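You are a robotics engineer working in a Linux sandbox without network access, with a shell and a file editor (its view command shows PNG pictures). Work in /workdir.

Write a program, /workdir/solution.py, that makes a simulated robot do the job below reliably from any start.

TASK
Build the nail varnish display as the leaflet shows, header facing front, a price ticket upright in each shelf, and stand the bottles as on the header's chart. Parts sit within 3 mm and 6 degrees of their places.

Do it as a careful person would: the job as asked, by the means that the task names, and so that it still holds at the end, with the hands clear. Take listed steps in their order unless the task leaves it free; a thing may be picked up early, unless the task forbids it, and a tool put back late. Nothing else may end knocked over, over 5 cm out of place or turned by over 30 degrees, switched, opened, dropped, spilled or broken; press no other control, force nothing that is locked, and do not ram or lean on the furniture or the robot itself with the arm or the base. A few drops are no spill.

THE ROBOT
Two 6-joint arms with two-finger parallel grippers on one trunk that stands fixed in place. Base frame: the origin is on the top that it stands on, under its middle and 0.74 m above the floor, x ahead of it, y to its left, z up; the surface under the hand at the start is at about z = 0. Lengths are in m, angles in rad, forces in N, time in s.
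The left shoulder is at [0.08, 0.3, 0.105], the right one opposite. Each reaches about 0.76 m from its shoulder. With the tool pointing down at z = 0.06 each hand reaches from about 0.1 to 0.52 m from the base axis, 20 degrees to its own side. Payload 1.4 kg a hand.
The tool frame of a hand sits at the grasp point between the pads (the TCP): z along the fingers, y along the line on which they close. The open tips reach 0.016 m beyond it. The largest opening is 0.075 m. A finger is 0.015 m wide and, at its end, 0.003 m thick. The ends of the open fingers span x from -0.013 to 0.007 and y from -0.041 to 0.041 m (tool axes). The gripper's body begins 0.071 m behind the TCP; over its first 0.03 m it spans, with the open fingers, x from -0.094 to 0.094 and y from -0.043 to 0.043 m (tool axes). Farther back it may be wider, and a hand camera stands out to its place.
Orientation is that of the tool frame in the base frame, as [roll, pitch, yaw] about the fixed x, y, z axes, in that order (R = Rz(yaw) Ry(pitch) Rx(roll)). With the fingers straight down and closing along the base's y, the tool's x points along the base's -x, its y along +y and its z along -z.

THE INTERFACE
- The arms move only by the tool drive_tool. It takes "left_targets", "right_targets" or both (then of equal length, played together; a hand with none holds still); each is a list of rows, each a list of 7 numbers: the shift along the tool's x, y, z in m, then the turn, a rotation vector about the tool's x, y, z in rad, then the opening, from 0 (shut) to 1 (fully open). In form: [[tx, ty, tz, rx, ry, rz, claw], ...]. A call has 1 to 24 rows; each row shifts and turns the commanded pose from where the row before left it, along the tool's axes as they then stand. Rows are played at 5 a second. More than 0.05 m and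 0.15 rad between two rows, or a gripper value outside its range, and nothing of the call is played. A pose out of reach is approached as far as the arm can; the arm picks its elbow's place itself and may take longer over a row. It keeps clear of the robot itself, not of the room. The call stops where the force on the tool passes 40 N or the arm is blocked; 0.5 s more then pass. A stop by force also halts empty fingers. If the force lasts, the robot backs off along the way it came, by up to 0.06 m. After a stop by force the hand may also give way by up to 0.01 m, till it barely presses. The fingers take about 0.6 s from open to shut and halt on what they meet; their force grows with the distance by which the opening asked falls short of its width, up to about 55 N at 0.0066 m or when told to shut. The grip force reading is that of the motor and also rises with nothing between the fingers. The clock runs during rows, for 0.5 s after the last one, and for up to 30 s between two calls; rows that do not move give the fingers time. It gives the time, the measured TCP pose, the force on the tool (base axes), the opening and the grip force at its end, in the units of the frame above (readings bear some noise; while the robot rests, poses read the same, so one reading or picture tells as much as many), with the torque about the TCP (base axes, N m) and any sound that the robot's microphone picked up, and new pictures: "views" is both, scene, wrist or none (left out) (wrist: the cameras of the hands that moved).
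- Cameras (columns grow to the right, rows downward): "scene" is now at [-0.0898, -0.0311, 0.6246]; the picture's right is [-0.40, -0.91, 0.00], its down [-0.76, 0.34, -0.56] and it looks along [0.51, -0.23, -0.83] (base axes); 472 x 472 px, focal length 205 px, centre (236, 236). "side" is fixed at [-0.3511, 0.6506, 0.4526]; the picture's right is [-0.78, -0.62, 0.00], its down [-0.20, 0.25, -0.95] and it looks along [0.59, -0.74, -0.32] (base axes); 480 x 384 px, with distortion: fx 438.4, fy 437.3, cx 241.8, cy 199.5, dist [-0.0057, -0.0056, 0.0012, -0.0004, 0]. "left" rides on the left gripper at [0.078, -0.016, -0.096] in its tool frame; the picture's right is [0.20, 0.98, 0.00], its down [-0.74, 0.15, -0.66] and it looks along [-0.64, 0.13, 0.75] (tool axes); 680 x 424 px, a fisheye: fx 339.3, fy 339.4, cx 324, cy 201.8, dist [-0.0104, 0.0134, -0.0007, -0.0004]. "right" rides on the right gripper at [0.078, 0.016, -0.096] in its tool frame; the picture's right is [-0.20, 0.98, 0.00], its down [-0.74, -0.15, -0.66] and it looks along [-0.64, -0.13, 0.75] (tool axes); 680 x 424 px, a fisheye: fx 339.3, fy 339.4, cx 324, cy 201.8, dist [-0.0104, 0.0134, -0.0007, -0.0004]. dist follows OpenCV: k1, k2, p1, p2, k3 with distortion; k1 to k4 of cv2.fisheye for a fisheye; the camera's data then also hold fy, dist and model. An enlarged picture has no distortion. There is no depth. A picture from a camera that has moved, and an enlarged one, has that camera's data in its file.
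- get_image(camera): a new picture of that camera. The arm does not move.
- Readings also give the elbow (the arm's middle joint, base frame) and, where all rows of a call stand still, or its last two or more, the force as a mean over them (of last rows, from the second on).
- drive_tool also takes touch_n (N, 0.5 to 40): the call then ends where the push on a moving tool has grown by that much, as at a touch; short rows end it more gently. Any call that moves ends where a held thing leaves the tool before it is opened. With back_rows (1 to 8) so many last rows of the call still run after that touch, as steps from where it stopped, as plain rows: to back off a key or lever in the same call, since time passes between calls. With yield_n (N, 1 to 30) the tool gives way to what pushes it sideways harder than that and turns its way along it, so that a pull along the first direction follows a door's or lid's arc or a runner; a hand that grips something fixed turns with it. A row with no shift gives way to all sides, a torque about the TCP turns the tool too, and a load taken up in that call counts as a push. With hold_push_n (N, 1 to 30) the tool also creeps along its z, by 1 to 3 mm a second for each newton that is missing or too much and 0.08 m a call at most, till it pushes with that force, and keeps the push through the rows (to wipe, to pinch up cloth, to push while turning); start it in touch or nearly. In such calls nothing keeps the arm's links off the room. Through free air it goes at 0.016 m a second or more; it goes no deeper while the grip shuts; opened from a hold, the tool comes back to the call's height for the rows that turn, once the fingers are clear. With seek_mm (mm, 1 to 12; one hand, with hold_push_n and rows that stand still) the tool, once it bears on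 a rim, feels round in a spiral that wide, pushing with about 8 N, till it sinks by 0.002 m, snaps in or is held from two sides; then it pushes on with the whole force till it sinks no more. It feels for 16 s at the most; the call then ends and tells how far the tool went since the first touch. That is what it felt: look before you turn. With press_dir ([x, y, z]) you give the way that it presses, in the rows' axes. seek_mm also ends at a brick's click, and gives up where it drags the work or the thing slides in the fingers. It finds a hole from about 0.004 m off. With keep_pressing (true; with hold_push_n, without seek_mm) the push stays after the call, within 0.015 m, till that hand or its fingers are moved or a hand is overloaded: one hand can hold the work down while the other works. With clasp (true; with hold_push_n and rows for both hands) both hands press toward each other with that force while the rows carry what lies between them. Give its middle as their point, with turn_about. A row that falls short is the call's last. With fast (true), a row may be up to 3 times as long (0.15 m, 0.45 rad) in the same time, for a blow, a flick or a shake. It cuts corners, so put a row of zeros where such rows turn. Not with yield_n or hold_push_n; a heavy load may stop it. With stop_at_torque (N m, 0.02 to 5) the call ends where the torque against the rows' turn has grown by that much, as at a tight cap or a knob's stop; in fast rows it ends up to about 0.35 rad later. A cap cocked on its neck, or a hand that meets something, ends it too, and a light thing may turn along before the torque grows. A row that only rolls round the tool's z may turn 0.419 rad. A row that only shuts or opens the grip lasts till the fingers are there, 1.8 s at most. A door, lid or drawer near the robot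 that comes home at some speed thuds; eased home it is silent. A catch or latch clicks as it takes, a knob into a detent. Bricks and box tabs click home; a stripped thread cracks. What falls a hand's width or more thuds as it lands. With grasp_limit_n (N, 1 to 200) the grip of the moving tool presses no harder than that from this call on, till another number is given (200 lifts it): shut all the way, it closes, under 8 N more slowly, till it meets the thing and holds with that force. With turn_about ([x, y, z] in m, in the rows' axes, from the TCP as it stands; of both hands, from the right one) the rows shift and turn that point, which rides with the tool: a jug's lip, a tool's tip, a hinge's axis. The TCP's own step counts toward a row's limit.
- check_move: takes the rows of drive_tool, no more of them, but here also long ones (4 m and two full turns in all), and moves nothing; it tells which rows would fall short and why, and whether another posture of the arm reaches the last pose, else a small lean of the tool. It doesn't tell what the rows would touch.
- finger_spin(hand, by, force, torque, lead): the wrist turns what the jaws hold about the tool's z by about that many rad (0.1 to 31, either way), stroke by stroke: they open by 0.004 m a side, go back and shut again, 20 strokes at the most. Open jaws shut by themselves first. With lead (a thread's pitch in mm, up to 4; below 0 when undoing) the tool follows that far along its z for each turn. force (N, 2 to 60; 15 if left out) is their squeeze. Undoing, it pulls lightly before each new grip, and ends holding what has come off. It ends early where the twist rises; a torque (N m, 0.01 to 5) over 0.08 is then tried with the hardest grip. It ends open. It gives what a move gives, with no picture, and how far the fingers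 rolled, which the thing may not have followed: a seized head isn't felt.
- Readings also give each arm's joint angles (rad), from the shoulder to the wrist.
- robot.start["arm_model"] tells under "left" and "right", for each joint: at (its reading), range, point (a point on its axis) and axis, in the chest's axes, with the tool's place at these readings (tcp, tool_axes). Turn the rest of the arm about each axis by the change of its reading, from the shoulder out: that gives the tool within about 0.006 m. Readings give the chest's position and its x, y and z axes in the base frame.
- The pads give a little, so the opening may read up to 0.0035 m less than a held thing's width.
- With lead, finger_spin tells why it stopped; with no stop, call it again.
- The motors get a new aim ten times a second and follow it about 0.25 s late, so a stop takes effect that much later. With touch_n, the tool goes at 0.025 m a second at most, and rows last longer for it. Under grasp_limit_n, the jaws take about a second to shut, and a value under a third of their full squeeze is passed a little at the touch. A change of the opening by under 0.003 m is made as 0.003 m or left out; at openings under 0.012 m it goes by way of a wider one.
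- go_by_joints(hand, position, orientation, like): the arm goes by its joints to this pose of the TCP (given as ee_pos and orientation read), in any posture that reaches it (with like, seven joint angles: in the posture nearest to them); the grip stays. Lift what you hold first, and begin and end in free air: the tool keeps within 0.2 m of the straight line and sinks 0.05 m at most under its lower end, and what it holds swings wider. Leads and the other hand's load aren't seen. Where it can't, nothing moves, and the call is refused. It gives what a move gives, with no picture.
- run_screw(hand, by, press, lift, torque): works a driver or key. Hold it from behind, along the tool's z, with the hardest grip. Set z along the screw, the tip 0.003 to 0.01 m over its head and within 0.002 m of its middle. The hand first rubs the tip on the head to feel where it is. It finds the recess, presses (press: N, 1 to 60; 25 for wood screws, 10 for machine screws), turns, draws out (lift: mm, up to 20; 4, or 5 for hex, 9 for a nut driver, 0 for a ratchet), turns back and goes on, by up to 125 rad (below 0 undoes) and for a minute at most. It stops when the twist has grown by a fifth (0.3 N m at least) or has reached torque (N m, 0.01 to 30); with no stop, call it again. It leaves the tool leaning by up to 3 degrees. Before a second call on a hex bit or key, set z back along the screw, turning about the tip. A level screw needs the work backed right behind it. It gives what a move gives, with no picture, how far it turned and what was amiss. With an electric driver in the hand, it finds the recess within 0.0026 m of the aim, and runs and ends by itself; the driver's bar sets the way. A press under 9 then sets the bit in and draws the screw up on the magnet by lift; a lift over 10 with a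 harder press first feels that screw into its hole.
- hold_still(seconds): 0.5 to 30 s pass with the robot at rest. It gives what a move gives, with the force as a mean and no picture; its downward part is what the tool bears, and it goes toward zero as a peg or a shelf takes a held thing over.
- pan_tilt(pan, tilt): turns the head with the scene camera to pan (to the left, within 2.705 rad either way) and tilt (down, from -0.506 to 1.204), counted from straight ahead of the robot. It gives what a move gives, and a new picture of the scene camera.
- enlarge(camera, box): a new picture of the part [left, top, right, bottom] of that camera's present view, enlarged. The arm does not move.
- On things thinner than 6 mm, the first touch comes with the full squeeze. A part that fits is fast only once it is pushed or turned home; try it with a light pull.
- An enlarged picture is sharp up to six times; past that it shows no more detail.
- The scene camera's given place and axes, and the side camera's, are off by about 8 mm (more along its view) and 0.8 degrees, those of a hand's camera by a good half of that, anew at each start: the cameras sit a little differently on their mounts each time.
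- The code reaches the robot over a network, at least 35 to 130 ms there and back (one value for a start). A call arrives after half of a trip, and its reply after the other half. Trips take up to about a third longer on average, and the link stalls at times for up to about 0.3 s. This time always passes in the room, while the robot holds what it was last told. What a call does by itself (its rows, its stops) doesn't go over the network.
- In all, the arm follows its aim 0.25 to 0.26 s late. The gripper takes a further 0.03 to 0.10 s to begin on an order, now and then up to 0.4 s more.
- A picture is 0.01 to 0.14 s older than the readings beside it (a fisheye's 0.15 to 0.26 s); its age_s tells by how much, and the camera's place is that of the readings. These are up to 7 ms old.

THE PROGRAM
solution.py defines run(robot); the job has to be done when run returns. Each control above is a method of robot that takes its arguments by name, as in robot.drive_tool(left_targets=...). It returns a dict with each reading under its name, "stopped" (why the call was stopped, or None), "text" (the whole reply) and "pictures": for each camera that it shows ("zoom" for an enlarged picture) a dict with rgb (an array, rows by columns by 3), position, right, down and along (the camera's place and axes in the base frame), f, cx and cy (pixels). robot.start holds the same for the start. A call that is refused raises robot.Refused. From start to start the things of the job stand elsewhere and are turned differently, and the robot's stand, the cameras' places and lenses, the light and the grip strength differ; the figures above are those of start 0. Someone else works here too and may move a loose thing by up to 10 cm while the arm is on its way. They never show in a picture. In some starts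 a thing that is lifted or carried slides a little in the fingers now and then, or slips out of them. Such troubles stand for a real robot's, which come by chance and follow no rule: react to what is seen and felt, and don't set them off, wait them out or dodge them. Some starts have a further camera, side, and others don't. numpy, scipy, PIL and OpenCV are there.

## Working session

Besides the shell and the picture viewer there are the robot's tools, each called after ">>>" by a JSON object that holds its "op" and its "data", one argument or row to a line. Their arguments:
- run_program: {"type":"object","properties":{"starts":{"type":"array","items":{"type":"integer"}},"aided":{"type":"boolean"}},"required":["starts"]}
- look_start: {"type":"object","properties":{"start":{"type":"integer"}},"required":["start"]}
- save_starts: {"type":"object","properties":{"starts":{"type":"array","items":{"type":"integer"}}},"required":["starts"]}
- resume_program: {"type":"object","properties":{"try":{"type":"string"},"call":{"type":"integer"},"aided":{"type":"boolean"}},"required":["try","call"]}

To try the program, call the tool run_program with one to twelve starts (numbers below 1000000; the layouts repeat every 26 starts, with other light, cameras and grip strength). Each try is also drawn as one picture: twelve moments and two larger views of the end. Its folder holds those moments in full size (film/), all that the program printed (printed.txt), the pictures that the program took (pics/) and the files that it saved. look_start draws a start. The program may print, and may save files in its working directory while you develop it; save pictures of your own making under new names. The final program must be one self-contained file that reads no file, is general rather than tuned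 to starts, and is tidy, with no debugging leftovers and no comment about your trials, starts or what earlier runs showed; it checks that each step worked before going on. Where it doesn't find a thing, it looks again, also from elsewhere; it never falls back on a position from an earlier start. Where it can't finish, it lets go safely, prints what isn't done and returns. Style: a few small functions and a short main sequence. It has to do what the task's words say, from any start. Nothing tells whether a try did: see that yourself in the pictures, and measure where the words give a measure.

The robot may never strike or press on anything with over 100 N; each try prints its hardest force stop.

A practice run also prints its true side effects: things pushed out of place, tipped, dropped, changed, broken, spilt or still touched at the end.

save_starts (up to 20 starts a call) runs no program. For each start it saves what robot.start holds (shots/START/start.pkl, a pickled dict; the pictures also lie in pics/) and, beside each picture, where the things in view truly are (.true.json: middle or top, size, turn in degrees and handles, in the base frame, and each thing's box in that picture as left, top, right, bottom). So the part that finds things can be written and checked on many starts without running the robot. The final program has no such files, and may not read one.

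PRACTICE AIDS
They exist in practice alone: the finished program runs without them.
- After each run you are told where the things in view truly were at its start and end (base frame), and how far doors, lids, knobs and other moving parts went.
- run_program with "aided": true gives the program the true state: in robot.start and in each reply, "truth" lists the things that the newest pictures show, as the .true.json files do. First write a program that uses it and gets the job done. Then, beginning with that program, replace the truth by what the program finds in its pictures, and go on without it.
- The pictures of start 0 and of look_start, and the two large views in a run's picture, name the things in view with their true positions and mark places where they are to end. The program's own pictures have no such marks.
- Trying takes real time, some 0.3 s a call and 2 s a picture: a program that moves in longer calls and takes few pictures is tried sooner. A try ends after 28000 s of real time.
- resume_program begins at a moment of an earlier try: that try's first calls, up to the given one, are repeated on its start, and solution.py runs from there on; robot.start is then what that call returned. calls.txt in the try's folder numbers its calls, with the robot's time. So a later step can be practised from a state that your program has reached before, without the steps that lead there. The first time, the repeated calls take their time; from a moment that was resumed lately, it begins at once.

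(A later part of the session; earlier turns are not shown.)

>>> {"op": "resume_program", "data": {
  "try": "030_start205",
  "call": 498,
  "aided": true
}}

```text
start 205: the program ran to its end; ended at 1137 s after 249 calls; force stops 0; side effects: none; picture: runs/035_start205/film.png
truly, at the start (base frame, m): black display base middle [0.356, 0.031, 0.013], turned 11.0 degrees; purple stepped side middle [0.422, -0.16, 0.062], turned -102.0 degrees; purple stepped side middle [0.411, -0.215, 0.062], turned -102.0 degrees; white shelf bar middle [0.143, 0.005, 0.008], turned 129.0 degrees; white shelf bar middle [0.245, 0.252, 0.008], turned 81.0 degrees; white shelf bar middle [0.614, 0.059, 0.008], turned -80.0 degrees; pink header card middle [0.49, 0.229, 0.074], turned -91.0 degrees; yellow price ticket middle [0.379, -0.328, 0.023], turned -72.0 degrees; yellow price ticket middle [0.426, -0.313, 0.023], turned -72.0 degrees; yellow price ticket middle [0.474, -0.298, 0.023], turned -72.0 degrees; red nail varnish middle [0.284, -0.26, 0.033], turned -93.0 degrees; pink nail varnish middle [0.18, -0.191, 0.033], turned -126.0 degrees; orange nail varnish middle [0.205, -0.398, 0.033], turned 136.0 degrees; yellow nail varnish middle [0.284, -0.114, 0.033], turned 37.0 degrees; green nail varnish middle [0.159, -0.108, 0.033], turned -73.0 degrees; teal nail varnish middle [0.286, -0.317, 0.033], turned -92.0 degrees
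truly, at the end (base frame, m): black display base middle [0.356, 0.032, 0.013], turned 11.0 degrees; purple stepped side middle [0.425, 0.045, 0.063], turned 11.0 degrees; purple stepped side middle [0.288, 0.019, 0.063], turned 11.0 degrees; white shelf bar middle [0.367, -0.023, 0.039], turned 11.0 degrees; white shelf bar middle [0.358, 0.022, 0.067], turned 11.0 degrees; white shelf bar middle [0.349, 0.068, 0.095], turned 11.0 degrees; pink header card middle [0.343, 0.1, 0.159], turned 11.0 degrees; yellow price ticket middle [0.351, 0.052, 0.109], turned 11.0 degrees; yellow price ticket middle [0.429, -0.312, 0.023], turned -73.0 degrees; yellow price ticket middle [0.476, -0.297, 0.023], turned -73.0 degrees; red nail varnish middle [0.284, -0.26, 0.033], turned -93.0 degrees; pink nail varnish middle [0.18, -0.191, 0.033], turned -126.0 degrees; orange nail varnish middle [0.205, -0.398, 0.033], turned 136.0 degrees; yellow nail varnish middle [0.284, -0.114, 0.033], turned 37.0 degrees; green nail varnish middle [0.159, -0.108, 0.033], turned -73.0 degrees; purple nail varnish middle [0.295, -0.183, 0.033], turned -92.0 degrees
```

```bash
cd /workdir; cut -c1-170 runs/035_start205/log.txt | head -50
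```

```text
   0    0 c498 RESUME runs/030_start205/w498.pkl
   8  797 c506   settle 6 2.2 -1.7 4.5 0.6 0.8 -0.1 bias [ 0.4  0.7 -1.3  0.7 -0.   0.3]
   9  797 c507 r 0.4152043235267505 [45.685 32.672 61.841 73.016 -8.053 34.276]
  40  850 c547 A 
  enc t   2.5  -0.5   0.3   0.6   0.4   1.6  -0.2  -0.4 
  gap t   2.0  -0.5   0.4   0.3   0.6   0.8  -0.3   0.2 
  tru t   4.5  -1.0   0.7   0.9   1.0   2.4  -0.5  -0.2 
  sd enc   1.0   0.3   1.8 true   1.7   0.3   1.9 gap   0.7   0.1   0.1
  72  900 c587 B 
  enc t   2.1  -1.6  -0.1   0.1   0.3   1.4  -0.1   0.2 
  gap t   1.9   0.1   0.7   0.3   0.7   1.5  -0.0   0.1 
  tru t   4.0  -1.5   0.6   0.4   1.0   2.9  -0.2   0.3 
  sd enc   1.0   0.4   2.4 true   1.6   0.4   2.5 gap   0.7   0.1   0.1
 103  953 c627 C2 
  enc t  -0.2   1.1   1.7   1.9   2.5   2.2   2.2   2.3 
  gap t   0.1  -0.5   1.3   1.4  -0.3   0.2   1.0   0.9 
  tru t  -0.1   0.6   3.1   3.2   2.3   2.4   3.2   3.3 
  sd enc   0.8   0.9   1.9 true   1.2   0.9   1.8 gap   0.7   0.2   0.3
 137 1015 c667 C3 
  enc t   1.7   1.1   0.9   0.2   0.8   0.9   0.0   0.4 
  gap t   0.5   1.1   0.4   0.2   0.8  -0.2   0.5   1.5 
  tru t   2.3   2.1   1.4   0.5   1.6   0.7   0.6   1.9 
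  sd enc   0.5   1.6   2.0 true   0.7   1.6   2.1 gap   0.5   0.1   0.2
 168 1066 c707 D 
  enc t   1.8  -2.0   0.2  -0.2   0.3   1.9   0.2   0.1 
  gap t   1.9  -0.4  -0.5  -0.5  -0.6   1.6  -0.4  -0.4 
  tru t   3.6  -2.4  -0.3  -0.7  -0.3   3.4  -0.1  -0.3 
  sd enc   1.1   0.6   2.0 true   2.0   0.6   2.1 gap   0.9   0.1   0.1
 207 1136 c747 E 
  enc t   1.4  -0.6   1.3   0.5   2.3   0.3   2.8   1.2 
  gap t   1.0   0.6  -0.1   1.4   0.6  -0.2   1.3   0.4 
  tru t   2.3   0.1   1.2   1.9   2.9   0.1   4.1   1.6 
  sd enc   1.0   0.5   2.6 true   1.3   0.6   2.7 gap   0.6   0.1   0.2
```

```bash
cd /workdir && ls && wc -l src/*.py
```

```text
__pycache__
ana1.py
ana2.py
ana3.py
ana4.py
bench.py
bench2.py
bench3.py
build.py
core.py
dbg.py
dev.py
dry.py
ed.py
exp1.py
exp2.py
feas.py
feas2.py
fit1.py
fit2.py
fit3.py
joints.txt
lay.py
lib.py
m2.py
mkreal.py
mont.py
mos.py
o1.txt
o2.txt
off.py
off2.py
pics
plot.py
real
rect.py
resume.txt
runs
shots
solution.py
src
start0
sumr.py
surveys
sweepres.pkl
t1.py
t10.py
t11.py
t12.py
t13.py
t14.py
t15.py
t16.py
t17.py
t18.py
t19.py
t2.py
t20.py
t21.py
t22.py
t23.py
t24.py
t25.py
t26.py
t27.py
t28.py
t3.py
t30.py
t31.py
t32.py
t33.py
t34.py
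t35.py
t36.py
t37.py
t38.py
t39.py
t4.py
t40.py
t41.py
t42.py
t43.py
t44.py
t5.py
t6.py
t7.py
t8.py
t9.py
trk.py
  152 src/1_geometry.py
  145 src/2_parts.py
  227 src/3_vision.py
  230 src/4_arm.py
  360 src/5_world.py
  356 src/6_planner.py
  186 src/7_skills.py
  142 src/8_job.py
 1798 total
```

```bash
cd /workdir && cat src/1_geometry.py src/2_parts.py
```

```text
"""Builds the nail varnish display: sides, shelves, header, tickets, then the bottles.

Parts are found by fitting their known outlines to enlarged pictures. The display's base
also serves as the target on which arms and cameras are calibrated. Poses are 4x4 matrices
in the robot's base frame; the parts' drawings are in mm.
"""
import copy
import re

import cv2
import numpy as np
from scipy import ndimage
from scipy.linalg import block_diag
from scipy.optimize import least_squares, linear_sum_assignment
from scipy.spatial.transform import Rotation

MM, DEG = 1e-3, np.pi / 180
X, Y, Z = np.eye(3)
NO_BOXES = np.zeros((0, 15))
RANDOM = np.random.default_rng(0)


class Trouble(Exception):
    """A step did not work out; it may be tried again."""


# ---------------------------------------------------------------- geometry

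def unit(v):
    return v / (np.linalg.norm(v, axis=-1, keepdims=True) + 1e-12)


def frame(place=(0, 0, 0), turn=(0, 0, 0)):
    """The pose, or poses, at a place with a rotation vector."""
    place, turn = np.broadcast_arrays(np.asarray(place, float), np.asarray(turn, float))
    pose = np.zeros(place.shape[:-1] + (4, 4))
    pose[..., :3, :3] = Rotation.from_rotvec(turn.reshape(-1, 3).copy()).as_matrix().reshape(place.shape + (3,))
    pose[..., :3, 3], pose[..., 3, 3] = place, 1
    return pose


def twist(x):
    return frame(x[..., :3], x[..., 3:])


def inv(pose):
    return np.linalg.inv(pose)


def offset(a, b):
    """Shift and turn from pose a to pose b, in a's axes."""
    step = inv(a) @ b
    return np.r_[step[:3, 3], Rotation.from_matrix(step[:3, :3]).as_rotvec()]


def apply(pose, points):
    return np.asarray(points) @ np.swapaxes(pose[..., :3, :3], -1, -2) + (pose[..., None, :3, 3] if pose.ndim > 2 else pose[:3, 3])


def restated(covariance, pose):
    """A covariance of small shifts and turns, carried from a pose's own axes to those that the pose is given in."""
    axes = pose[:3, :3]
    carry = np.block([[axes, np.cross(pose[:3, 3], axes.T).T], [0 * axes, axes]])
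    return carry @ covariance @ carry.T


def yaw_of(pose):
    return np.arctan2(pose[1, 0], pose[0, 0])


def distance(a, b):
    return np.linalg.norm(a[..., :3, 3] - b[..., :3, 3], axis=-1)


def raised(pose, height):
    return frame(Z * height) @ pose


def backed(tool, way):
    return tool @ frame(-Z * way)


def grid(*axes):
    """All combinations of the given values, one to a row."""
    return np.stack(np.meshgrid(*axes, indexing='ij'), -1).reshape(-1, len(axes)).astype(float)


def span(reach, step):
    return np.arange(-int(reach / step), int(reach / step) + 1) * step


def pointing(places, heading, tilt, lean=0):
    """Tool poses: fingers down, tipped by tilt toward the heading and by lean sideways."""
    heading, tilt, lean = (np.asarray(a, float)[..., None] for a in (heading, tilt, lean))
    return frame(places, Z * heading) @ frame(turn=X * lean) @ frame(turn=Y * (np.pi - tilt))


def boxes_of(spans):
    """Boxes (rows of centre, half size and axes) from x0, x1, y0, y1, z0, z1 in mm."""
    spans = np.reshape(spans, (-1, 3, 2)) * MM
    return np.c_[spans.mean(2), abs(spans[..., 1] - spans[..., 0]) / 2, np.tile(np.eye(3).ravel(), (len(spans), 1))]


def placed(boxes, pose):
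    return np.c_[apply(pose, boxes[:, :3]), boxes[:, 3:6], (pose[:3, :3] @ boxes[:, 6:].reshape(-1, 3, 3)).reshape(-1, 9)]


def in_box_axes(points, boxes):
    """Points (..., 3) as seen from each box: (..., boxes, 3)."""
    axes = boxes[:, 6:].reshape(-1, 3, 3)
    local = points @ np.hstack(axes) - np.einsum('ki,kij->kj', boxes[:, :3], axes).ravel()
    return local.reshape(points.shape[:-1] + (len(boxes), 3))


def in_batches(function, points):
    """Applies a function to many points, some thousands at a time."""
    flat = points.reshape(-1, 3)
    return np.concatenate([function(some) for some in np.array_split(flat, len(flat) // 3000 + 1)]).reshape(points.shape[:-1])


def box_distance(points, boxes):
    """Distance from each point to the nearest box."""
    def measure(some):
        outside = np.maximum(abs(in_box_axes(some, boxes)) - boxes[:, 3:6], 0)
        return np.sqrt(np.einsum('...i,...i', outside, outside).min(-1))

    return in_batches(measure, points) if len(boxes) else np.ones(points.shape[:-1])


def behind_boxes(eye, points, boxes, grow):
    def hidden(some):
        start, half = in_box_axes(eye, boxes), boxes[:, 3:6] + grow
        ray = in_box_axes(some, boxes) - start + 1e-12
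        a, b = (-half - start) / ray, (half - start) / ray
        enter, leave = np.minimum(a, b).max(-1), np.maximum(a, b).min(-1)
        return ((enter < leave) & (enter < 1) & (leave > 0)).any(1)

    return in_batches(hidden, points) if len(boxes) else np.zeros(points.shape[:-1], bool)


def behind_balls(eye, points, balls, grow):
    """Balls are rows of centre and radius; those round the eye itself hide nothing."""
    def hidden(some):
        ray, centre = some - eye, balls[:, :3] - eye
        along, length = ray @ centre.T, (ray ** 2).sum(1)[:, None]
        share = np.clip(along / length, 0, 1)
        return ((centre ** 2).sum(1) - 2 * share * along + share ** 2 * length < (balls[:, 3] + grow) ** 2).any(1)

    balls = balls[np.linalg.norm(balls[:, :3] - eye, axis=1) > balls[:, 3] + 10 * MM]
    return in_batches(hidden, points)


# ---------------------------------------------------------------- the parts

class Shape:
    """A part's drawing: edges to look for and how crisp they are, boxes that it fills, points that show its colour."""

    def __init__(self, tint, tinted, holder=(), crisp=1.):
        self.tint, self.tinted, self.holder, self.crisp = tint, np.array(tinted) * MM, boxes_of(holder), crisp
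        self.edges, self.boxes, self.balls = np.zeros((0, 13)), NO_BOXES, np.zeros((0, 4))

    def edge(self, a, b, face, other_face, rounding=0):
        a, b = np.array(a, float), np.array(b, float)
        count = max(1, int(np.linalg.norm(b - a) / 2))
        rest = np.r_[unit(b - a), face, other_face, rounding * MM]
        self.edges = np.vstack([self.edges] + [np.r_[(a + (b - a) * (k + .5) / count) * MM, rest] for k in range(count)])

    def mark(self, points, face):
            self.edge(a, b, face, face)

    def prism(self, outline, axis, low, high, rounding=0):
        """An anticlockwise outline drawn out along an axis; a third number thins that corner."""
        def corner(point, level):
            return np.insert(np.array(point[:2], float), axis, np.sign(level) * point[2] / 2 if point[2:] else level)

        def outward(a, b):
            return unit(np.insert([b[1] - a[1], a[0] - b[0]], axis, 0.))

        for before, a, b in zip(outline[-1:] + outline, outline, outline[1:] + outline[:1]):
            for level, face in ((high, np.eye(3)[axis]), (low, -np.eye(3)[axis])):
                self.edge(corner(a, level), corner(b, level), face, outward(a, b), rounding)
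            if (a[0] - before[0]) * (b[1] - a[1]) > (a[1] - before[1]) * (b[0] - a[0]):
                self.edge(corner(a, low), corner(a, high), outward(before, a), outward(a, b), rounding)

    def fill(self, *spans):
        box = boxes_of(spans)[0]
        radius = box[3:6].min()
        counts = np.ceil(2 * (box[3:6] - radius) / max(radius, 14 * MM)).astype(int) + 1
        centres = box[:3] + grid(*(np.linspace(-h, h, n) for h, n in zip(box[3:6] - radius, counts)))
        self.boxes = np.vstack([self.boxes, box])
        self.balls = np.vstack([self.balls, np.c_[centres, np.full(len(centres), radius)]])

    def block(self, x0, x1, y0, y1, z0, z1, rounding=0):
        self.fill(x0, x1, y0, y1, z0, z1)
        self.prism([(x0, y0), (x1, y0), (x1, y1), (x0, y1)], 2, z0, z1, rounding)


def rectangle(x, y, half_x, half_y, z):
    return [(x + i * half_x, y + j * half_y, z) for i, j in ((-1, -1), (1, -1), (1, 1), (-1, 1), (-1, -1))]


def arc(x, y, z, radius, start=0, end=360, pieces=24):
    return [(x + radius * np.cos(a), y + radius * np.sin(a), z) for a in np.linspace(start, end, pieces + 1) * DEG]


def base_shape():
    shape = Shape('pink', grid((-40, -20, 0, 20, 40), (-77,), (6,)))
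    shape.block(-94.9, 94.9, -86.9, 86.9, 0, 6, 1.3)
    for x in (-70, 70):
        for wall, cap in ((-7.2, -83.7), (3, 79.7)):
            shape.block(x + wall, x + wall + 4.2, -79.7, 79.7, 6, 24.1, 1.3)
            shape.block(x - 7.2, x + 7.2, cap, cap + 4, 6, 24.8, 1.3)
    shape.mark(rectangle(0, -77.05, 50, 9.05, 6.45), Z)
    return shape


def side_shape():
    shape = Shape('purple', [(0, y, z) for y, top in ((-74, 22), (-50, 31), (-28, 48), (-4, 59), (18, 76), (42, 87), (75, 108))
                             for z in np.linspace(21, top, top // 25 + 1)], (-28, 28, -64, 64, -6, 18), .83)
    outline = [(-79, 2.5), (-76.5, 0), (76.5, 0), (79, 2.5), (79, 112), (73.1, 112), (71.5, 110.4), (71.5, 92),
               (67.5, 92), (67.5, 110.4), (65.9, 112), (60, 112)]
    for back, front, tab, z in ((60, 13, 42, 80), (13, -33, -4, 52), (-33, -79, -50, 24)):
        outline += [(back, z), (tab + 7, z), (tab + 7, z + 6.2), (tab + 4.5, z + 11.2, 2), (tab - 4.5, z + 11.2, 2),
                    (tab - 7, z + 6.2), (tab - 7, z), (front, z)]
        shape.fill(-2.5, 2.5, front, back, 0, z)
        shape.fill(-2, 2, tab - 6, tab + 6, z, z + 11)
    shape.fill(-2.5, 2.5, 60, 79, 0, 92)
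    for y in (60, 71.5):
        shape.fill(-2.5, 2.5, y, y + 7.5, 92, 112)
    shape.prism(outline, 0, -2.5, 2.5)
    return shape


def shelf_shape():
    shape = Shape('white', grid((-80, -58, -20, 20, 58, 80), (-8, 16), (16,)))
    shape.block(-86, 86, -21.5, 21.5, 0, 16)
    shape.mark(rectangle(0, -15.5, 25.9, 1.7, 16), Z)
    for x in (-70, 70):
        shape.mark(rectangle(x, 6, 3.2, 7.7, 16), Z)
    for x in (-40, 0, 40):
        shape.mark(arc(x, 6, 14.8, 12.65, pieces=36), Z)
    return shape


def header_shape():
    shape = Shape('pink', [*grid((-75, -35, 5, 40, 75), [0], (40, 65)), *grid((-75, -57, -39, -21), [0], (79, 127))],
                  (-53, 53, -18, 18, -6, 20))
    outline = [(-86, 0)]
    for x in (-70, 70):
        outline += [(x - 5.8, 0), (x - 3.3, 2.5), (x - 3.3, 8), (x + 3.3, 8), (x + 3.3, 2.5), (x + 5.8, 0)]
    shape.prism(outline + [(86, 0), (86, 129.6), (80.6, 135), (-80.6, 135), (-86, 129.6)], 1, -1.5, 1.5)
    shape.fill(-86, 86, -1.5, 1.5, 0, 135)
    for outline in [rectangle(48, 102.15, 30, 26.15, 0)] + [arc(x, z, 0, 7.2, pieces=16) for x, _, z in CHART / MM]:
        shape.mark([(x, -1.6, z) for x, z, _ in outline], -Y)
    return shape


def ticket_shape():
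    shape = Shape('yellow', grid((-20, 0, 20), (0,), (17, 30)), (-17, 17, -25, 25, -6, 12))
    shape.prism([(-25, 2.4), (-22.6, 0), (22.6, 0), (25, 2.4), (25, 33.5), (-25, 33.5)], 1, -1, 1)
    shape.fill(-25, 25, -1, 1, 0, 33.5)
    return shape


def bottle_shape():
    """Drawn as it looks from its -y side; it is turned to face each camera."""
    shape = Shape('any', [(0, 0, 50)], crisp=.93)
    lines = [arc(0, 0, 65.5, 7.14, 0, 180, 12), arc(0, 0, 66, 5.87), arc(0, 0, 37.6, 7.27, 195, 345, 10),
             arc(0, 0, 2.2, 11.8, 180, 360, 14), arc(0, 0, 30.9, 12, 0, 40, 4), arc(0, 0, 30.9, 12, 140, 180, 4)]
    for way in (-1, 1):
        lines += [[(way * 7.27, 0, 39), (way * 7.14, 0, 65)], [(way * 12, 0, 3), (way * 12, 0, 30)]]
    for line in lines:
        shape.mark(line, (0, -.6, .8))
    shape.fill(-11, 11, -11, 11, 0, 37)
    shape.fill(-7, 7, -7, 7, 37, 66)
    return shape


# The chart's dots on the header, and the seats on the base in the leaflet's order: bottles from the back row on.
CHART = np.array([(x, -1.6, z) for z in (118.2, 102, 85.8) for x in (30, 48, 66)]) * MM
SHELVES = [(0, -56, 30), (0, -10, 58), (0, 36, 86)]
SEATS = {'side': [(-70, 0, 6), (70, 0, 6)], 'shelf': SHELVES, 'header': [(0, 69.5, 90)],
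         'ticket': [(0, y - 15.5, z + 6) for _, y, z in SHELVES[::-1]],
         'bottle': [(x, y + 6, z + 6) for _, y, z in SHELVES[::-1] for x in (-40, 0, 40)]}
SEATS = {kind: frame(np.array(places) * MM) for kind, places in SEATS.items()}
SHAPES = {'base': base_shape(), 'side': side_shape(), 'shelf': shelf_shape(), 'header': header_shape(),
          'ticket': ticket_shape(), 'bottle': bottle_shape()}
COUNTS = {'base': 1, **{kind: len(seats) for kind, seats in SEATS.items()}}
STEPS = [(kind, number) for kind in SEATS for number in range(COUNTS[kind])]
VARNISH = np.vstack([grid((-3, 3), (-3, 3), [66]), grid((-5, 0, 5), [-11.5], (12, 20, 27))]) * MM  # where a bottle shows its colour


def rest_height(kind):
    return 6 * MM if len(SHAPES[kind].holder) else 0
```

```bash
cd /workdir && cat src/4_arm.py
```

```text
# ---------------------------------------------------------------- the arms

UPPER_ARM, FOREARM, WRIST, ELBOW_KINK = .264, .2522, .074, .2403
WRIST_TO_TCP = np.array([.044, 0, .1663])
JOINT_RANGE = np.array([(-2.5, 2.5), (-1.536, 2.059), (ELBOW_KINK + .1, 3.054), (-1.536, 1.536), (-1.536, 1.536), (-2.059, 2.059)])
PARKED = np.array([0, -27, 70, 15, 0, 0]) * DEG
FRICTION = np.array([.25, -.7, .9, -.65, .7, .55]) * DEG  # dead band of each joint, signed to shake against each other
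STIFFNESS = np.array([8, 8, 8, 2, 1, 1])  # of the joints, relative to each other
WIDEST, LENS = 75 * MM, np.array([.078, 0, -.096])


def link_poses(joints):
    """Upper arm, forearm, wrist and tool, from a point on the turning axis at shoulder height."""
    q = np.moveaxis(np.asarray(joints), -1, 0)[..., None]
    upper = frame(turn=Z * q[0]) @ frame(X * .02, Y * q[1])
    fore = upper @ frame(Z * UPPER_ARM, Y * (q[2] - ELBOW_KINK))
    wrist = fore @ frame(Z * FOREARM, Y * (q[3] + ELBOW_KINK))
    return upper, fore, wrist, wrist @ frame(Z * WRIST, -X * q[4]) @ frame(turn=Z * q[5]) @ frame(WRIST_TO_TCP)


def joints_for(tool):
    """The inverse of link_poses; a pose out of reach gives a straight elbow."""
    axes = tool[..., :3, :3]
    x, y, z = np.moveaxis(tool[..., :3, 3] - axes @ WRIST_TO_TCP, -1, 0)
    swing = np.arctan2(y, x)
    cos, sin = np.cos(swing)[..., None], np.sin(swing)[..., None]
    out, side, up = cos * axes[..., 0, :] + sin * axes[..., 1, :], cos * axes[..., 1, :] - sin * axes[..., 0, :], axes[..., 2, :]
    pitch = np.arctan2(out[..., 2], up[..., 2]) % (2 * np.pi)
    across = np.cos(pitch)[..., None] * out - np.sin(pitch)[..., None] * up
    r, h = np.hypot(x, y) - .02 - WRIST * np.sin(pitch), z - WRIST * np.cos(pitch)
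    bend = np.arccos(np.clip((r * r + h * h - UPPER_ARM ** 2 - FOREARM ** 2) / (2 * UPPER_ARM * FOREARM), -1, 1))
    shoulder = np.arctan2(r, h) - np.arctan2(FOREARM * np.sin(bend), UPPER_ARM + FOREARM * np.cos(bend))
    return np.stack([swing, shoulder, bend + ELBOW_KINK, pitch - shoulder - bend - ELBOW_KINK,
                     np.arcsin(np.clip(side[..., 2], -1, 1)), np.arctan2(-across[..., 1], across[..., 0])], -1)


def row_of_balls(a, b, radius):
    count = int(np.linalg.norm(np.subtract(b, a)) / max(1.4 * radius, 4)) + 2
    return np.c_[np.linspace(a, b, count), np.full(count, radius)] * MM


def hand_balls(side):
    """The gripper's body, its motor and the camera on its stalk."""
    body = [row_of_balls((x, -29, -76), (x, 29, -76), 15) for x in (-82, -60, -44, -26, -7)]
    return np.vstack(body + [row_of_balls((-44, 0, -110), (-44, 0, -175), 31), row_of_balls((-85, -8, -102), (-85, 8, -102), 16),
                             row_of_balls((-15, 0, -125), (70, side * 15, -114), 8), np.array([89, side * 18, -110, 19]) * MM])


FINGER_ROWS = ((14.5, -4, 1.5), (9, -9, 2), (2, -16, 2.5), (-6, -23, 3.2), (-15, -31, 4.8), (-26, -40, 7), (-38, -52, 10),
               (-52, -75, 13), (-61, -9, 17))
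FINGER_BALLS = np.vstack([row_of_balls((7 - r, way * r, z), (back, way * r, z), r) for z, back, r in FINGER_ROWS for way in (-1, 1)])
ARM_BALLS = (row_of_balls((0, 0, -60), (0, 0, 0), 50), row_of_balls((0, 0, 50), (0, 0, 264), 40),
             row_of_balls((-45, 0, 30), (0, 0, 252), 42), row_of_balls((-55, 0, 74), (55, 0, 74), 33))
STAND_BALLS, INNER_BALLS = len(ARM_BALLS[0]) + 1, sum(map(len, ARM_BALLS))
MAST = boxes_of([(-45, 45, -45, 45, 0, 30), (-200, 25, -35, 35, 0, 700)])
# The robot keeps these balls on its hand away from its mast, its stands' plates and its upper arm.
GUARD_BALLS = np.array([(-22, 0, -18, 51), (-40, 0, -78, 70), (90, 0, -110, 22)]) * MM
GUARDED = np.vstack([MAST, boxes_of([(-103, 103, y - 115, y + 115, 0, 56) for y in (-300, 300)])])
GUARDED_ARM = np.vstack([row_of_balls((-20, 0, -10), (-20, 0, 0), 75), row_of_balls((0, 0, 50), (0, 0, 264), 44)])


def pose_of(reply, hand):
    return frame(reply[hand + '_ee_pos'], Rotation.from_euler('xyz', reply[hand + '_orientation']).as_rotvec())


class Arm:
    """One arm. Its joints and tool pose are the true ones, as far as the calibration knows them.

    The errors are six numbers each for its stand, its camera's mount, its joints, and the joints' passing play.
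    """

    def __init__(self, robot, name, errors):
        self.robot, self.name, self.errors, self.hand = robot, name, errors, hand_balls(1 if name == 'right' else -1)
        points = np.array(robot.start['arm_model'][name]['point'])
        self.shoulder = frame(np.r_[points[0, :2], points[1, 2]] + robot.start['chest position'])
        self.opening, self.load, self.hold, self.bias, self.calibrated = WIDEST, None, None, np.zeros(6), False
        self.read(robot.start)
        self.aim, self.adrift, self.pinch = self.reading, False, None

    def read(self, reply):
        self.reading = pose_of(reply, self.name)
        self.gap, self.force = reply[self.name + '_finger_gap'], np.array(reply[self.name + '_force'])
        if self.load:
            self.load.pose = self.tool @ self.hold

    @property
    def stand(self):
        return self.shoulder @ twist(self.errors[:6])

    @property
    def misreading(self):
        return self.errors[12:18] + self.errors[18:]

    @property
    def joints(self):
        return joints_for(inv(self.shoulder) @ self.reading) + self.misreading

    @property
    def aimed(self):
        return joints_for(inv(self.shoulder) @ self.aim) + self.misreading - self.bias

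    @property
    def tool(self):
        return self.tool_at(self.joints)

    def tool_at(self, joints):
        return self.stand @ link_poses(joints)[3]

    def solve(self, tools):
        return joints_for(inv(self.stand) @ tools)

    def solve_leaning(self, tools, pivots, most):
        """Joints for the tool poses; where the wrist needs it, the hand is tipped outward about the pivots, by no more than most."""
        axes = unit(np.cross(pivots - self.stand[:3, 3], Z))
        joints = np.array([self.solve(frame(pivots, axes * lean) @ frame(-pivots) @ tools) for lean in np.linspace(0, most, 5)])
        return np.take_along_axis(joints, np.minimum(self.leeway(joints), 4 * DEG).argmax(0)[None, ..., None], 0)[0]

    def leeway(self, joints):
        """How far, in rad, the joints are from their stops, from a straight elbow and from a wrist over the shoulder."""
        read = joints - self.misreading
        slopes = np.sin(np.cumsum(read[..., 1:4], -1) - [0, ELBOW_KINK, 0])
        straight = np.maximum(np.minimum(joints, read)[..., 2] - ELBOW_KINK, 0) ** 2 / 2 - DEG
        room = np.minimum(read - JOINT_RANGE[:, 0], JOINT_RANGE[:, 1] - read).min(-1)
        return np.minimum(np.minimum(room, straight), 4 * slopes @ [UPPER_ARM, FOREARM, WRIST])

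    def guard_room(self, joints):
        """How far the hand is from where the robot would stop it for coming too near to itself."""
        upper, *_, tool = link_poses(joints + self.bias - self.misreading)
        centres = apply(self.shoulder @ tool, GUARD_BALLS[:, :3])
        other = np.diag([1, -1, 1, 1]) @ self.shoulder @ link_poses(PARKED)[0]
        to_arms = [(np.linalg.norm(apply(inv(link), centres)[..., None, :] - GUARDED_ARM[:, :3], axis=-1) - GUARDED_ARM[:, 3]).min(-1)
                   for link in (self.shoulder @ upper, other)]
        return (np.min([*to_arms, box_distance(centres, GUARDED)], 0) - GUARD_BALLS[:, 3]).min(-1)

    def balls(self, joints, gap, laden=False):
        """Centres and radii of balls that cover the stand, the arm, the hand, the load if asked, and the fingers."""
        links = [self.stand @ pose for pose in link_poses(joints)]
        tool = links[-1]
        parts = [*zip([np.broadcast_to(self.stand, tool.shape)] + links, ARM_BALLS + (self.hand,)), (tool, FINGER_BALLS)]
        if laden and self.load:
            parts.insert(-1, (tool @ self.hold, SHAPES[self.load.kind].balls))
        centres = [apply(pose, balls[:, :3]) for pose, balls in parts]
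        centres[-1] += np.sign(FINGER_BALLS[:, 1:2]) * (np.asarray(gap)[..., None] / 2 * tool[..., :3, 1])[..., None, :]
        return np.concatenate(centres, -2), np.concatenate([balls[:, 3] for _, balls in parts])

    def true_camera(self, given):
        """The true pose of a hand camera's picture, from the pose that came with it."""
        lens = frame(apply(inv(self.reading), given[:3, 3]))
        return self.tool @ lens @ twist(self.errors[6:12]) @ inv(lens) @ inv(self.reading) @ given

    def rows_to(self, aims):
        """The rows of one call toward these poses, with long steps divided; gives the poses of all the steps too."""
        steps = [self.aim]
        for aim in aims:
            step = offset(steps[-1], aim)
            for left in range(int(max(np.linalg.norm(step[:3]) / .048, np.linalg.norm(step[3:]) / .145)) + 1, 0, -1):
                steps.append(steps[-1] @ twist(offset(steps[-1], aim) / left))
        opening = float(np.clip(self.opening / WIDEST, 0, 1))
        return {self.name + '_targets': [[*map(float, offset(a, b)), opening] for a, b in zip(steps, steps[1:25])]}, steps[1:]

    def play(self, path, **options):
        """Sends a row for each set of joints. A few rows that would fall short are left out."""
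        aims, left_out = list(self.shoulder @ link_poses(np.clip(np.array(path) + self.bias - self.misreading, *JOINT_RANGE.T))[3]), 0
        while aims:
            rows, aims = self.rows_to(aims)
            short = re.search(r'fall short: rows? (\d+)', self.robot.check_move(**rows)['text'])
            if short:
                left_out += 1
                if left_out > 12 or int(short[1]) == len(aims):
                    raise Trouble(f'the {self.name} arm cannot go there')
                del aims[int(short[1]) - 1]
                continue
            reply = self.robot.drive_tool(**rows, **options)
            self.read(reply)
            self.aim, aims = self.reading if reply['stopped'] else aims[:24][-1], aims[24:]
            if reply['stopped']:
                raise Trouble(f'{self.name} arm: {reply["stopped"]}')
            self.adrift |= 'out of reach' in reply['text']
            if self.adrift and self.guard_room(self.joints) > 3 * MM:
                self.take_aim(reply)

    def take_aim(self, reply):
        """After a row has fallen short, the commanded pose is unknown; this sets it to where the tool is."""
        try:
            self.read(self.robot.go_by_joints(hand=self.name, position=list(reply[self.name + '_ee_pos']),
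                                              orientation=list(reply[self.name + '_orientation'])))
            self.aim, self.adrift = pose_of(reply, self.name), False
        except self.robot.Refused:
            pass

    def glide(self, path, shake=1.):
        """Follows a path. A shake on every joint takes the friction out of them; it fades at the end."""
        sizes = np.broadcast_to(shake, len(path))
        sizes = np.r_[sizes[0] / 2, sizes[1:], sizes[-1] * np.array([.85, .7, .55, .4] if sizes[-1] else []), 0, 0]
        path = np.array([*path] + [path[-1]] * (len(sizes) - len(path)))
        shaken = path + (2.7 * sizes * (-1) ** np.arange(len(path)))[:, None] * FRICTION
        self.play(np.where(self.guard_room(shaken)[:, None] > 0, shaken, path))

    def line(self, step, *poses):
        """Joints along the straight ways from where the tool is through these poses."""
        tools = []
        for start, end in zip((self.tool, *poses), poses):
            move = offset(start, end)
            count = int(np.hypot(np.linalg.norm(move[:3]), .2 * np.linalg.norm(move[3:])) / step) + 1
            tools += list(start @ twist(np.linspace(0, 1, count + 1)[1:, None] * move))
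        return self.solve(np.array(tools))

    def give(self):
        """How the joints yield to a push on the load from below, for each metre that the load is raised by it."""
        heights = (self.tool_at(self.joints + 1e-4 * np.eye(7, 6)) @ self.hold)[:, 2, 3]
        slopes = (heights[:6] - heights[6]) / 1e-4
        return slopes / STIFFNESS / (slopes ** 2 / STIFFNESS).sum()

    def settle(self, goal, tolerance=MM):
        """Glides to a tool pose nearby, in free air, and learns the bias that brings the joints exactly there."""
        for gain in (.8, .5, .35):
            self.glide(self.line(4.5 * MM, *[goal] * 4))
            miss = offset(self.tool, goal)
            miss = np.linalg.norm(miss[:3]) + .05 * np.linalg.norm(miss[3:])
            self.bias = np.clip(self.bias + gain * min(1, miss / (2 * MM)) * (self.solve(goal) - self.joints), -1.5 * DEG, 1.5 * DEG)
            if miss < tolerance:
                break

    def holds(self, width):
        return self.gap > max(width / 4, width - 5 * MM)

    def grip(self, opening, force=200):
        self.opening = opening
        self.play([self.aimed] * (3 if force > 55 else 7), grasp_limit_n=force)
```

```bash
cd /workdir && cat src/7_skills.py
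```

```text
# ---------------------------------------------------------------- handling

HOSTS = {'shelf': 'side', 'header': 'side', 'ticket': 'shelf', 'bottle': 'shelf'}
WIGGLE = np.array([np.sqrt(np.sin(t)) * np.array([5 * MM * np.cos(4 * t), 5 * MM * np.sin(4 * t), 0, 0, 0, DEG * np.sin(3 * t)])
                   for t in np.linspace(0, 3.14, 20)])


def grab(world, move):
    """Looks at the thing from just before the grasp, and closes the fingers on it; gives the tool's pose there."""
    arm, thing = move.arm, move.thing
    arm.grip(move.opening)
    travel(world, arm, approach(arm, thing.kind, move.start @ move.first_turn @ move.grasp))
    neighbours = [other for other in world.movable(thing) if distance(other.pose, thing.pose) < .1]
    thing.vagueness = np.inf
    thing.sure = world.look(arm, [thing] + neighbours)[1][thing].quality > GOOD_FIT
    goal, change = thing.pose @ move.first_turn @ move.grasp, offset(move.start, thing.pose)
    if not thing.sure or np.linalg.norm(change[:3]) > 10 * MM or np.linalg.norm(change[3:]) > 5 * DEG or arm.leeway(arm.solve(goal)) < 0:
        raise Trouble(f'the {thing.kind} is not where it was')
    arm.settle(arm.tool_at(approach(arm, thing.kind, backed(goal, -4 * MM))), 2.5 * MM)
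    free_bias = arm.bias
    arm.settle(goal, 3.5 * MM)
    if distance(arm.tool, goal) < 5 * MM:
        arm.grip(0, 8 if thing.kind == 'ticket' and move.width > 10 * MM else 200)
    if not arm.holds(move.width) or arm.gap > move.width + 3 * MM:
        arm.bias = free_bias
        release(arm, move)
        raise Trouble(f'the fingers missed the {thing.kind}')
    return goal


def pick(world, move):
    """Takes a thing and lifts it clear of its holder."""
    arm, thing, goal = move.arm, move.thing, grab(world, move)
    world.holders, thing.racked, thing.seat = np.vstack([world.holders, thing.holder]), False, None
    arm.load, arm.hold, arm.pinch = thing, inv(move.grasp), (move.width, move.opening)
    arm.glide(arm.line(4 * MM, arm.tool_at(lifted(arm, thing.kind, thing.pose, goal))))
    sight(world, move)


def drag(world, move):
    """The base is too heavy to hang from one rail, so that rail is only eased up, and the base is drawn over the table."""
    arm, base = move.arm, world.base
    grab(world, move)
    tools = slide(base.pose, move.target) @ move.grasp
    try:
        arm.glide(arm.line(6 * MM, *raised(tools, 20 * MM), raised(tools[-1], 5 * MM)), 0)
    finally:
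        world.shift_display(arm.tool @ inv(move.grasp))
        arm.glide([arm.solve(base.pose @ move.grasp)] * 3, 0)
        release(arm, move)
    base.sure, world.site = False, None
    world.look(arm, [])


def sight(world, move):
    """Looks at the load and at the parts that form its seat; gives where the load has to go."""
    arm, thing = move.arm, move.thing
    hosts = [host for host in world.of(HOSTS.get(thing.kind)) if host.seat is not None and move.seat is not None
             and (host.kind == 'side' or abs(SEATS['shelf'][host.seat][1, 3] - SEATS[thing.kind][move.seat][1, 3]) < 20 * MM)]
    fits = world.look(arm, hosts)[1]
    if fits[thing].quality < GOOD_FIT and not arm.holds(move.width):
        lose(world, arm)
    if move.seat is None:
        return move.target
    seat = world.seat(thing.kind, move.seat)
    if fits[world.base].quality < LOST_FIT and fits[world.base].seen > .2:
        world.base.sure = False
        raise Trouble('the display is not where it was')
    shifts = [offset(seat, host.pose @ inv(SEATS[host.kind][host.seat]) @ SEATS[thing.kind][move.seat])
              for host in hosts if fits[host].quality > GOOD_FIT and fits[host].seen > .15]
    return seat @ twist(np.mean(shifts or [np.zeros(6)], 0) * [1, 1, 1, 0, 0, 1])


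def lose(world, arm):
    thing, arm.load = arm.load, None
    world.remove(thing)
    raise Trouble(f'the {thing.kind} has left the fingers')


def slanted(level, way):
    """A ticket goes in with the corner on one side ahead, is pushed toward that end of its slot, and is then levelled."""
    corner = frame(X * way * 22.6 * MM)
    shift, pitch = np.interp(level / MM, (0, 3, 7), (0, 3.5, -1.5)) * MM, np.interp(level / MM, (0, 3), (0, 8)) * DEG
    return frame(X * way * shift + Z * level) @ corner @ frame(turn=Y * way * pitch) @ inv(corner)


def lower(arm, target, reach, rim, way):
    """Feels the load down into its seat. Where it is held up it is wiggled, or else lifted a little and aimed anew."""
    def tool(level, wiggle=0):
        return target @ twist(aside + wiggle) @ slanted(level, way) @ reach

    def miss(level):
        return offset(target @ slanted(level, way), arm.tool @ inv(reach))

    goals, top, aside, misses = [*np.arange(rim - 7 * MM, 2 * MM, -8 * MM), -MM], rim + 4 * MM, np.zeros(6), 0
    while goals and misses < 5:
        goal = goals[0]
        arm.glide(arm.line(2.5 * MM, *map(tool, [top, *np.arange(top, goal, -2 * MM), goal, goal])))
        level = goal + miss(goal)[2]
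        landing = miss(level)
        probe(arm, level, goal, landing, aside, way)
        if level > goal + 3.2 * MM and not (way and level > rim - 3 * MM):
            arm.glide(arm.solve(tool(level, WIGGLE)) - 6 * MM * arm.give())
        if miss(goal)[2] < 3.2 * MM:
            top = goals.pop(0)
        else:
            top, misses = level + 6 * MM, misses + 1
            aside[:2] = np.clip(aside[:2] - landing[:2] / 2 + RANDOM.normal(0, .25 * MM * misses, 2), -3 * MM, 3 * MM)
    return miss(0)[2]


def astray(thing, target):
    """How far, at the most, the foot of a thing is from where it would be at the target."""
    balls = SHAPES[thing.kind].balls
    foot = balls[balls[:, 2] < balls[:, 2].min() + MM, :3]
    return np.linalg.norm(apply(thing.pose, foot) - apply(target, foot), axis=1).max()


def place(world, move):
    """Brings the load to its target and lets go once it is seen to be in."""
    arm, thing, grasps = move.arm, move.thing, GRASPS[move.thing.kind]

    def tool(level, way):
        return target @ frame(-Y * grasps.shy) @ slanted(level, way) @ move.last_turn @ inv(arm.hold)

    def ease(way):
        joints = arm.solve(np.array([tool(3 * MM, way), tool(grasps.hover, way)]))
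        return min(arm.leeway(joints).min() / 5, clearance(world, arm, joints, arm.gap, world.boxes(thing)).min())

    target, fitted = move.target, move.seat is not None or len(SHAPES[thing.kind].holder)
    way = max((-1, 1), key=ease) if thing.kind == 'ticket' else 0
    travel(world, arm, arm.solve(tool(grasps.hover, way)))
    for _ in range(4):
        target = sight(world, move)
        if arm.leeway(arm.solve(tool(grasps.hover, way))) < -.5 * DEG:
            raise Trouble(f'the {thing.kind} has slid too far in the fingers')
        arm.settle(tool(grasps.hover, way), (1.5 if fitted else 3) * MM)
        target = sight(world, move)
        if lower(arm, target, move.last_turn @ inv(arm.hold), grasps.rim, way) < (4 if fitted else 8) * MM:
            target = sight(world, move)
            if astray(thing, target @ move.last_turn) < 5 * MM or not fitted:
                break
        arm.glide(arm.line(3 * MM, raised(arm.tool, 8 * MM), tool(grasps.hover, way)))
    else:
        raise Trouble(f'the {thing.kind} does not go in')
    arm.glide([arm.joints] * 2, 0)
    release(arm, move)
    thing.seat, thing.vagueness = move.seat, np.inf
    world.look(arm, [thing])


def release(arm, move):
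    arm.load = None
    arm.grip(move.opening)
    arm.glide(arm.line(5 * MM, arm.tool_at(approach(arm, move.thing.kind, arm.tool))))


def next_try(world, move, home, tries):
    """For the load as it now lies in the fingers: a move to its target, or else back home, or else to a free spot."""
    for target, seat in [(move.target, move.seat)] * (tries < 2) + [(home, None)] * (tries < 4):
        retry = best_move(world, [move.thing], target if seat is None else world.seat(move.thing.kind, seat))
        retry.seat = seat
        if retry.cost < CLEARING:
            return retry
    return relay(world, move.thing) if move.thing in world.movable() else retry


def carry(world, move):
    """Makes a move, and sees to it that the hand ends empty."""
    arm, home = move.arm, move.thing.levelled
    for tries in range(7):
        try:
            if arm.load is None:
                pick(world, move)
            if tries or arm.leeway(arm.solve(raised(move.target, GRASPS[move.thing.kind].hover) @ move.last_turn @ inv(arm.hold))) < DEG:
                move = next_try(world, move, home, tries)
            return place(world, move)
        except Trouble:
            if arm.load is None:
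                raise
            move.seat, seat = None, move.seat
            sight(world, move)
            move.seat = seat
    raise Trouble(f'the {move.thing.kind} cannot be put down')
```

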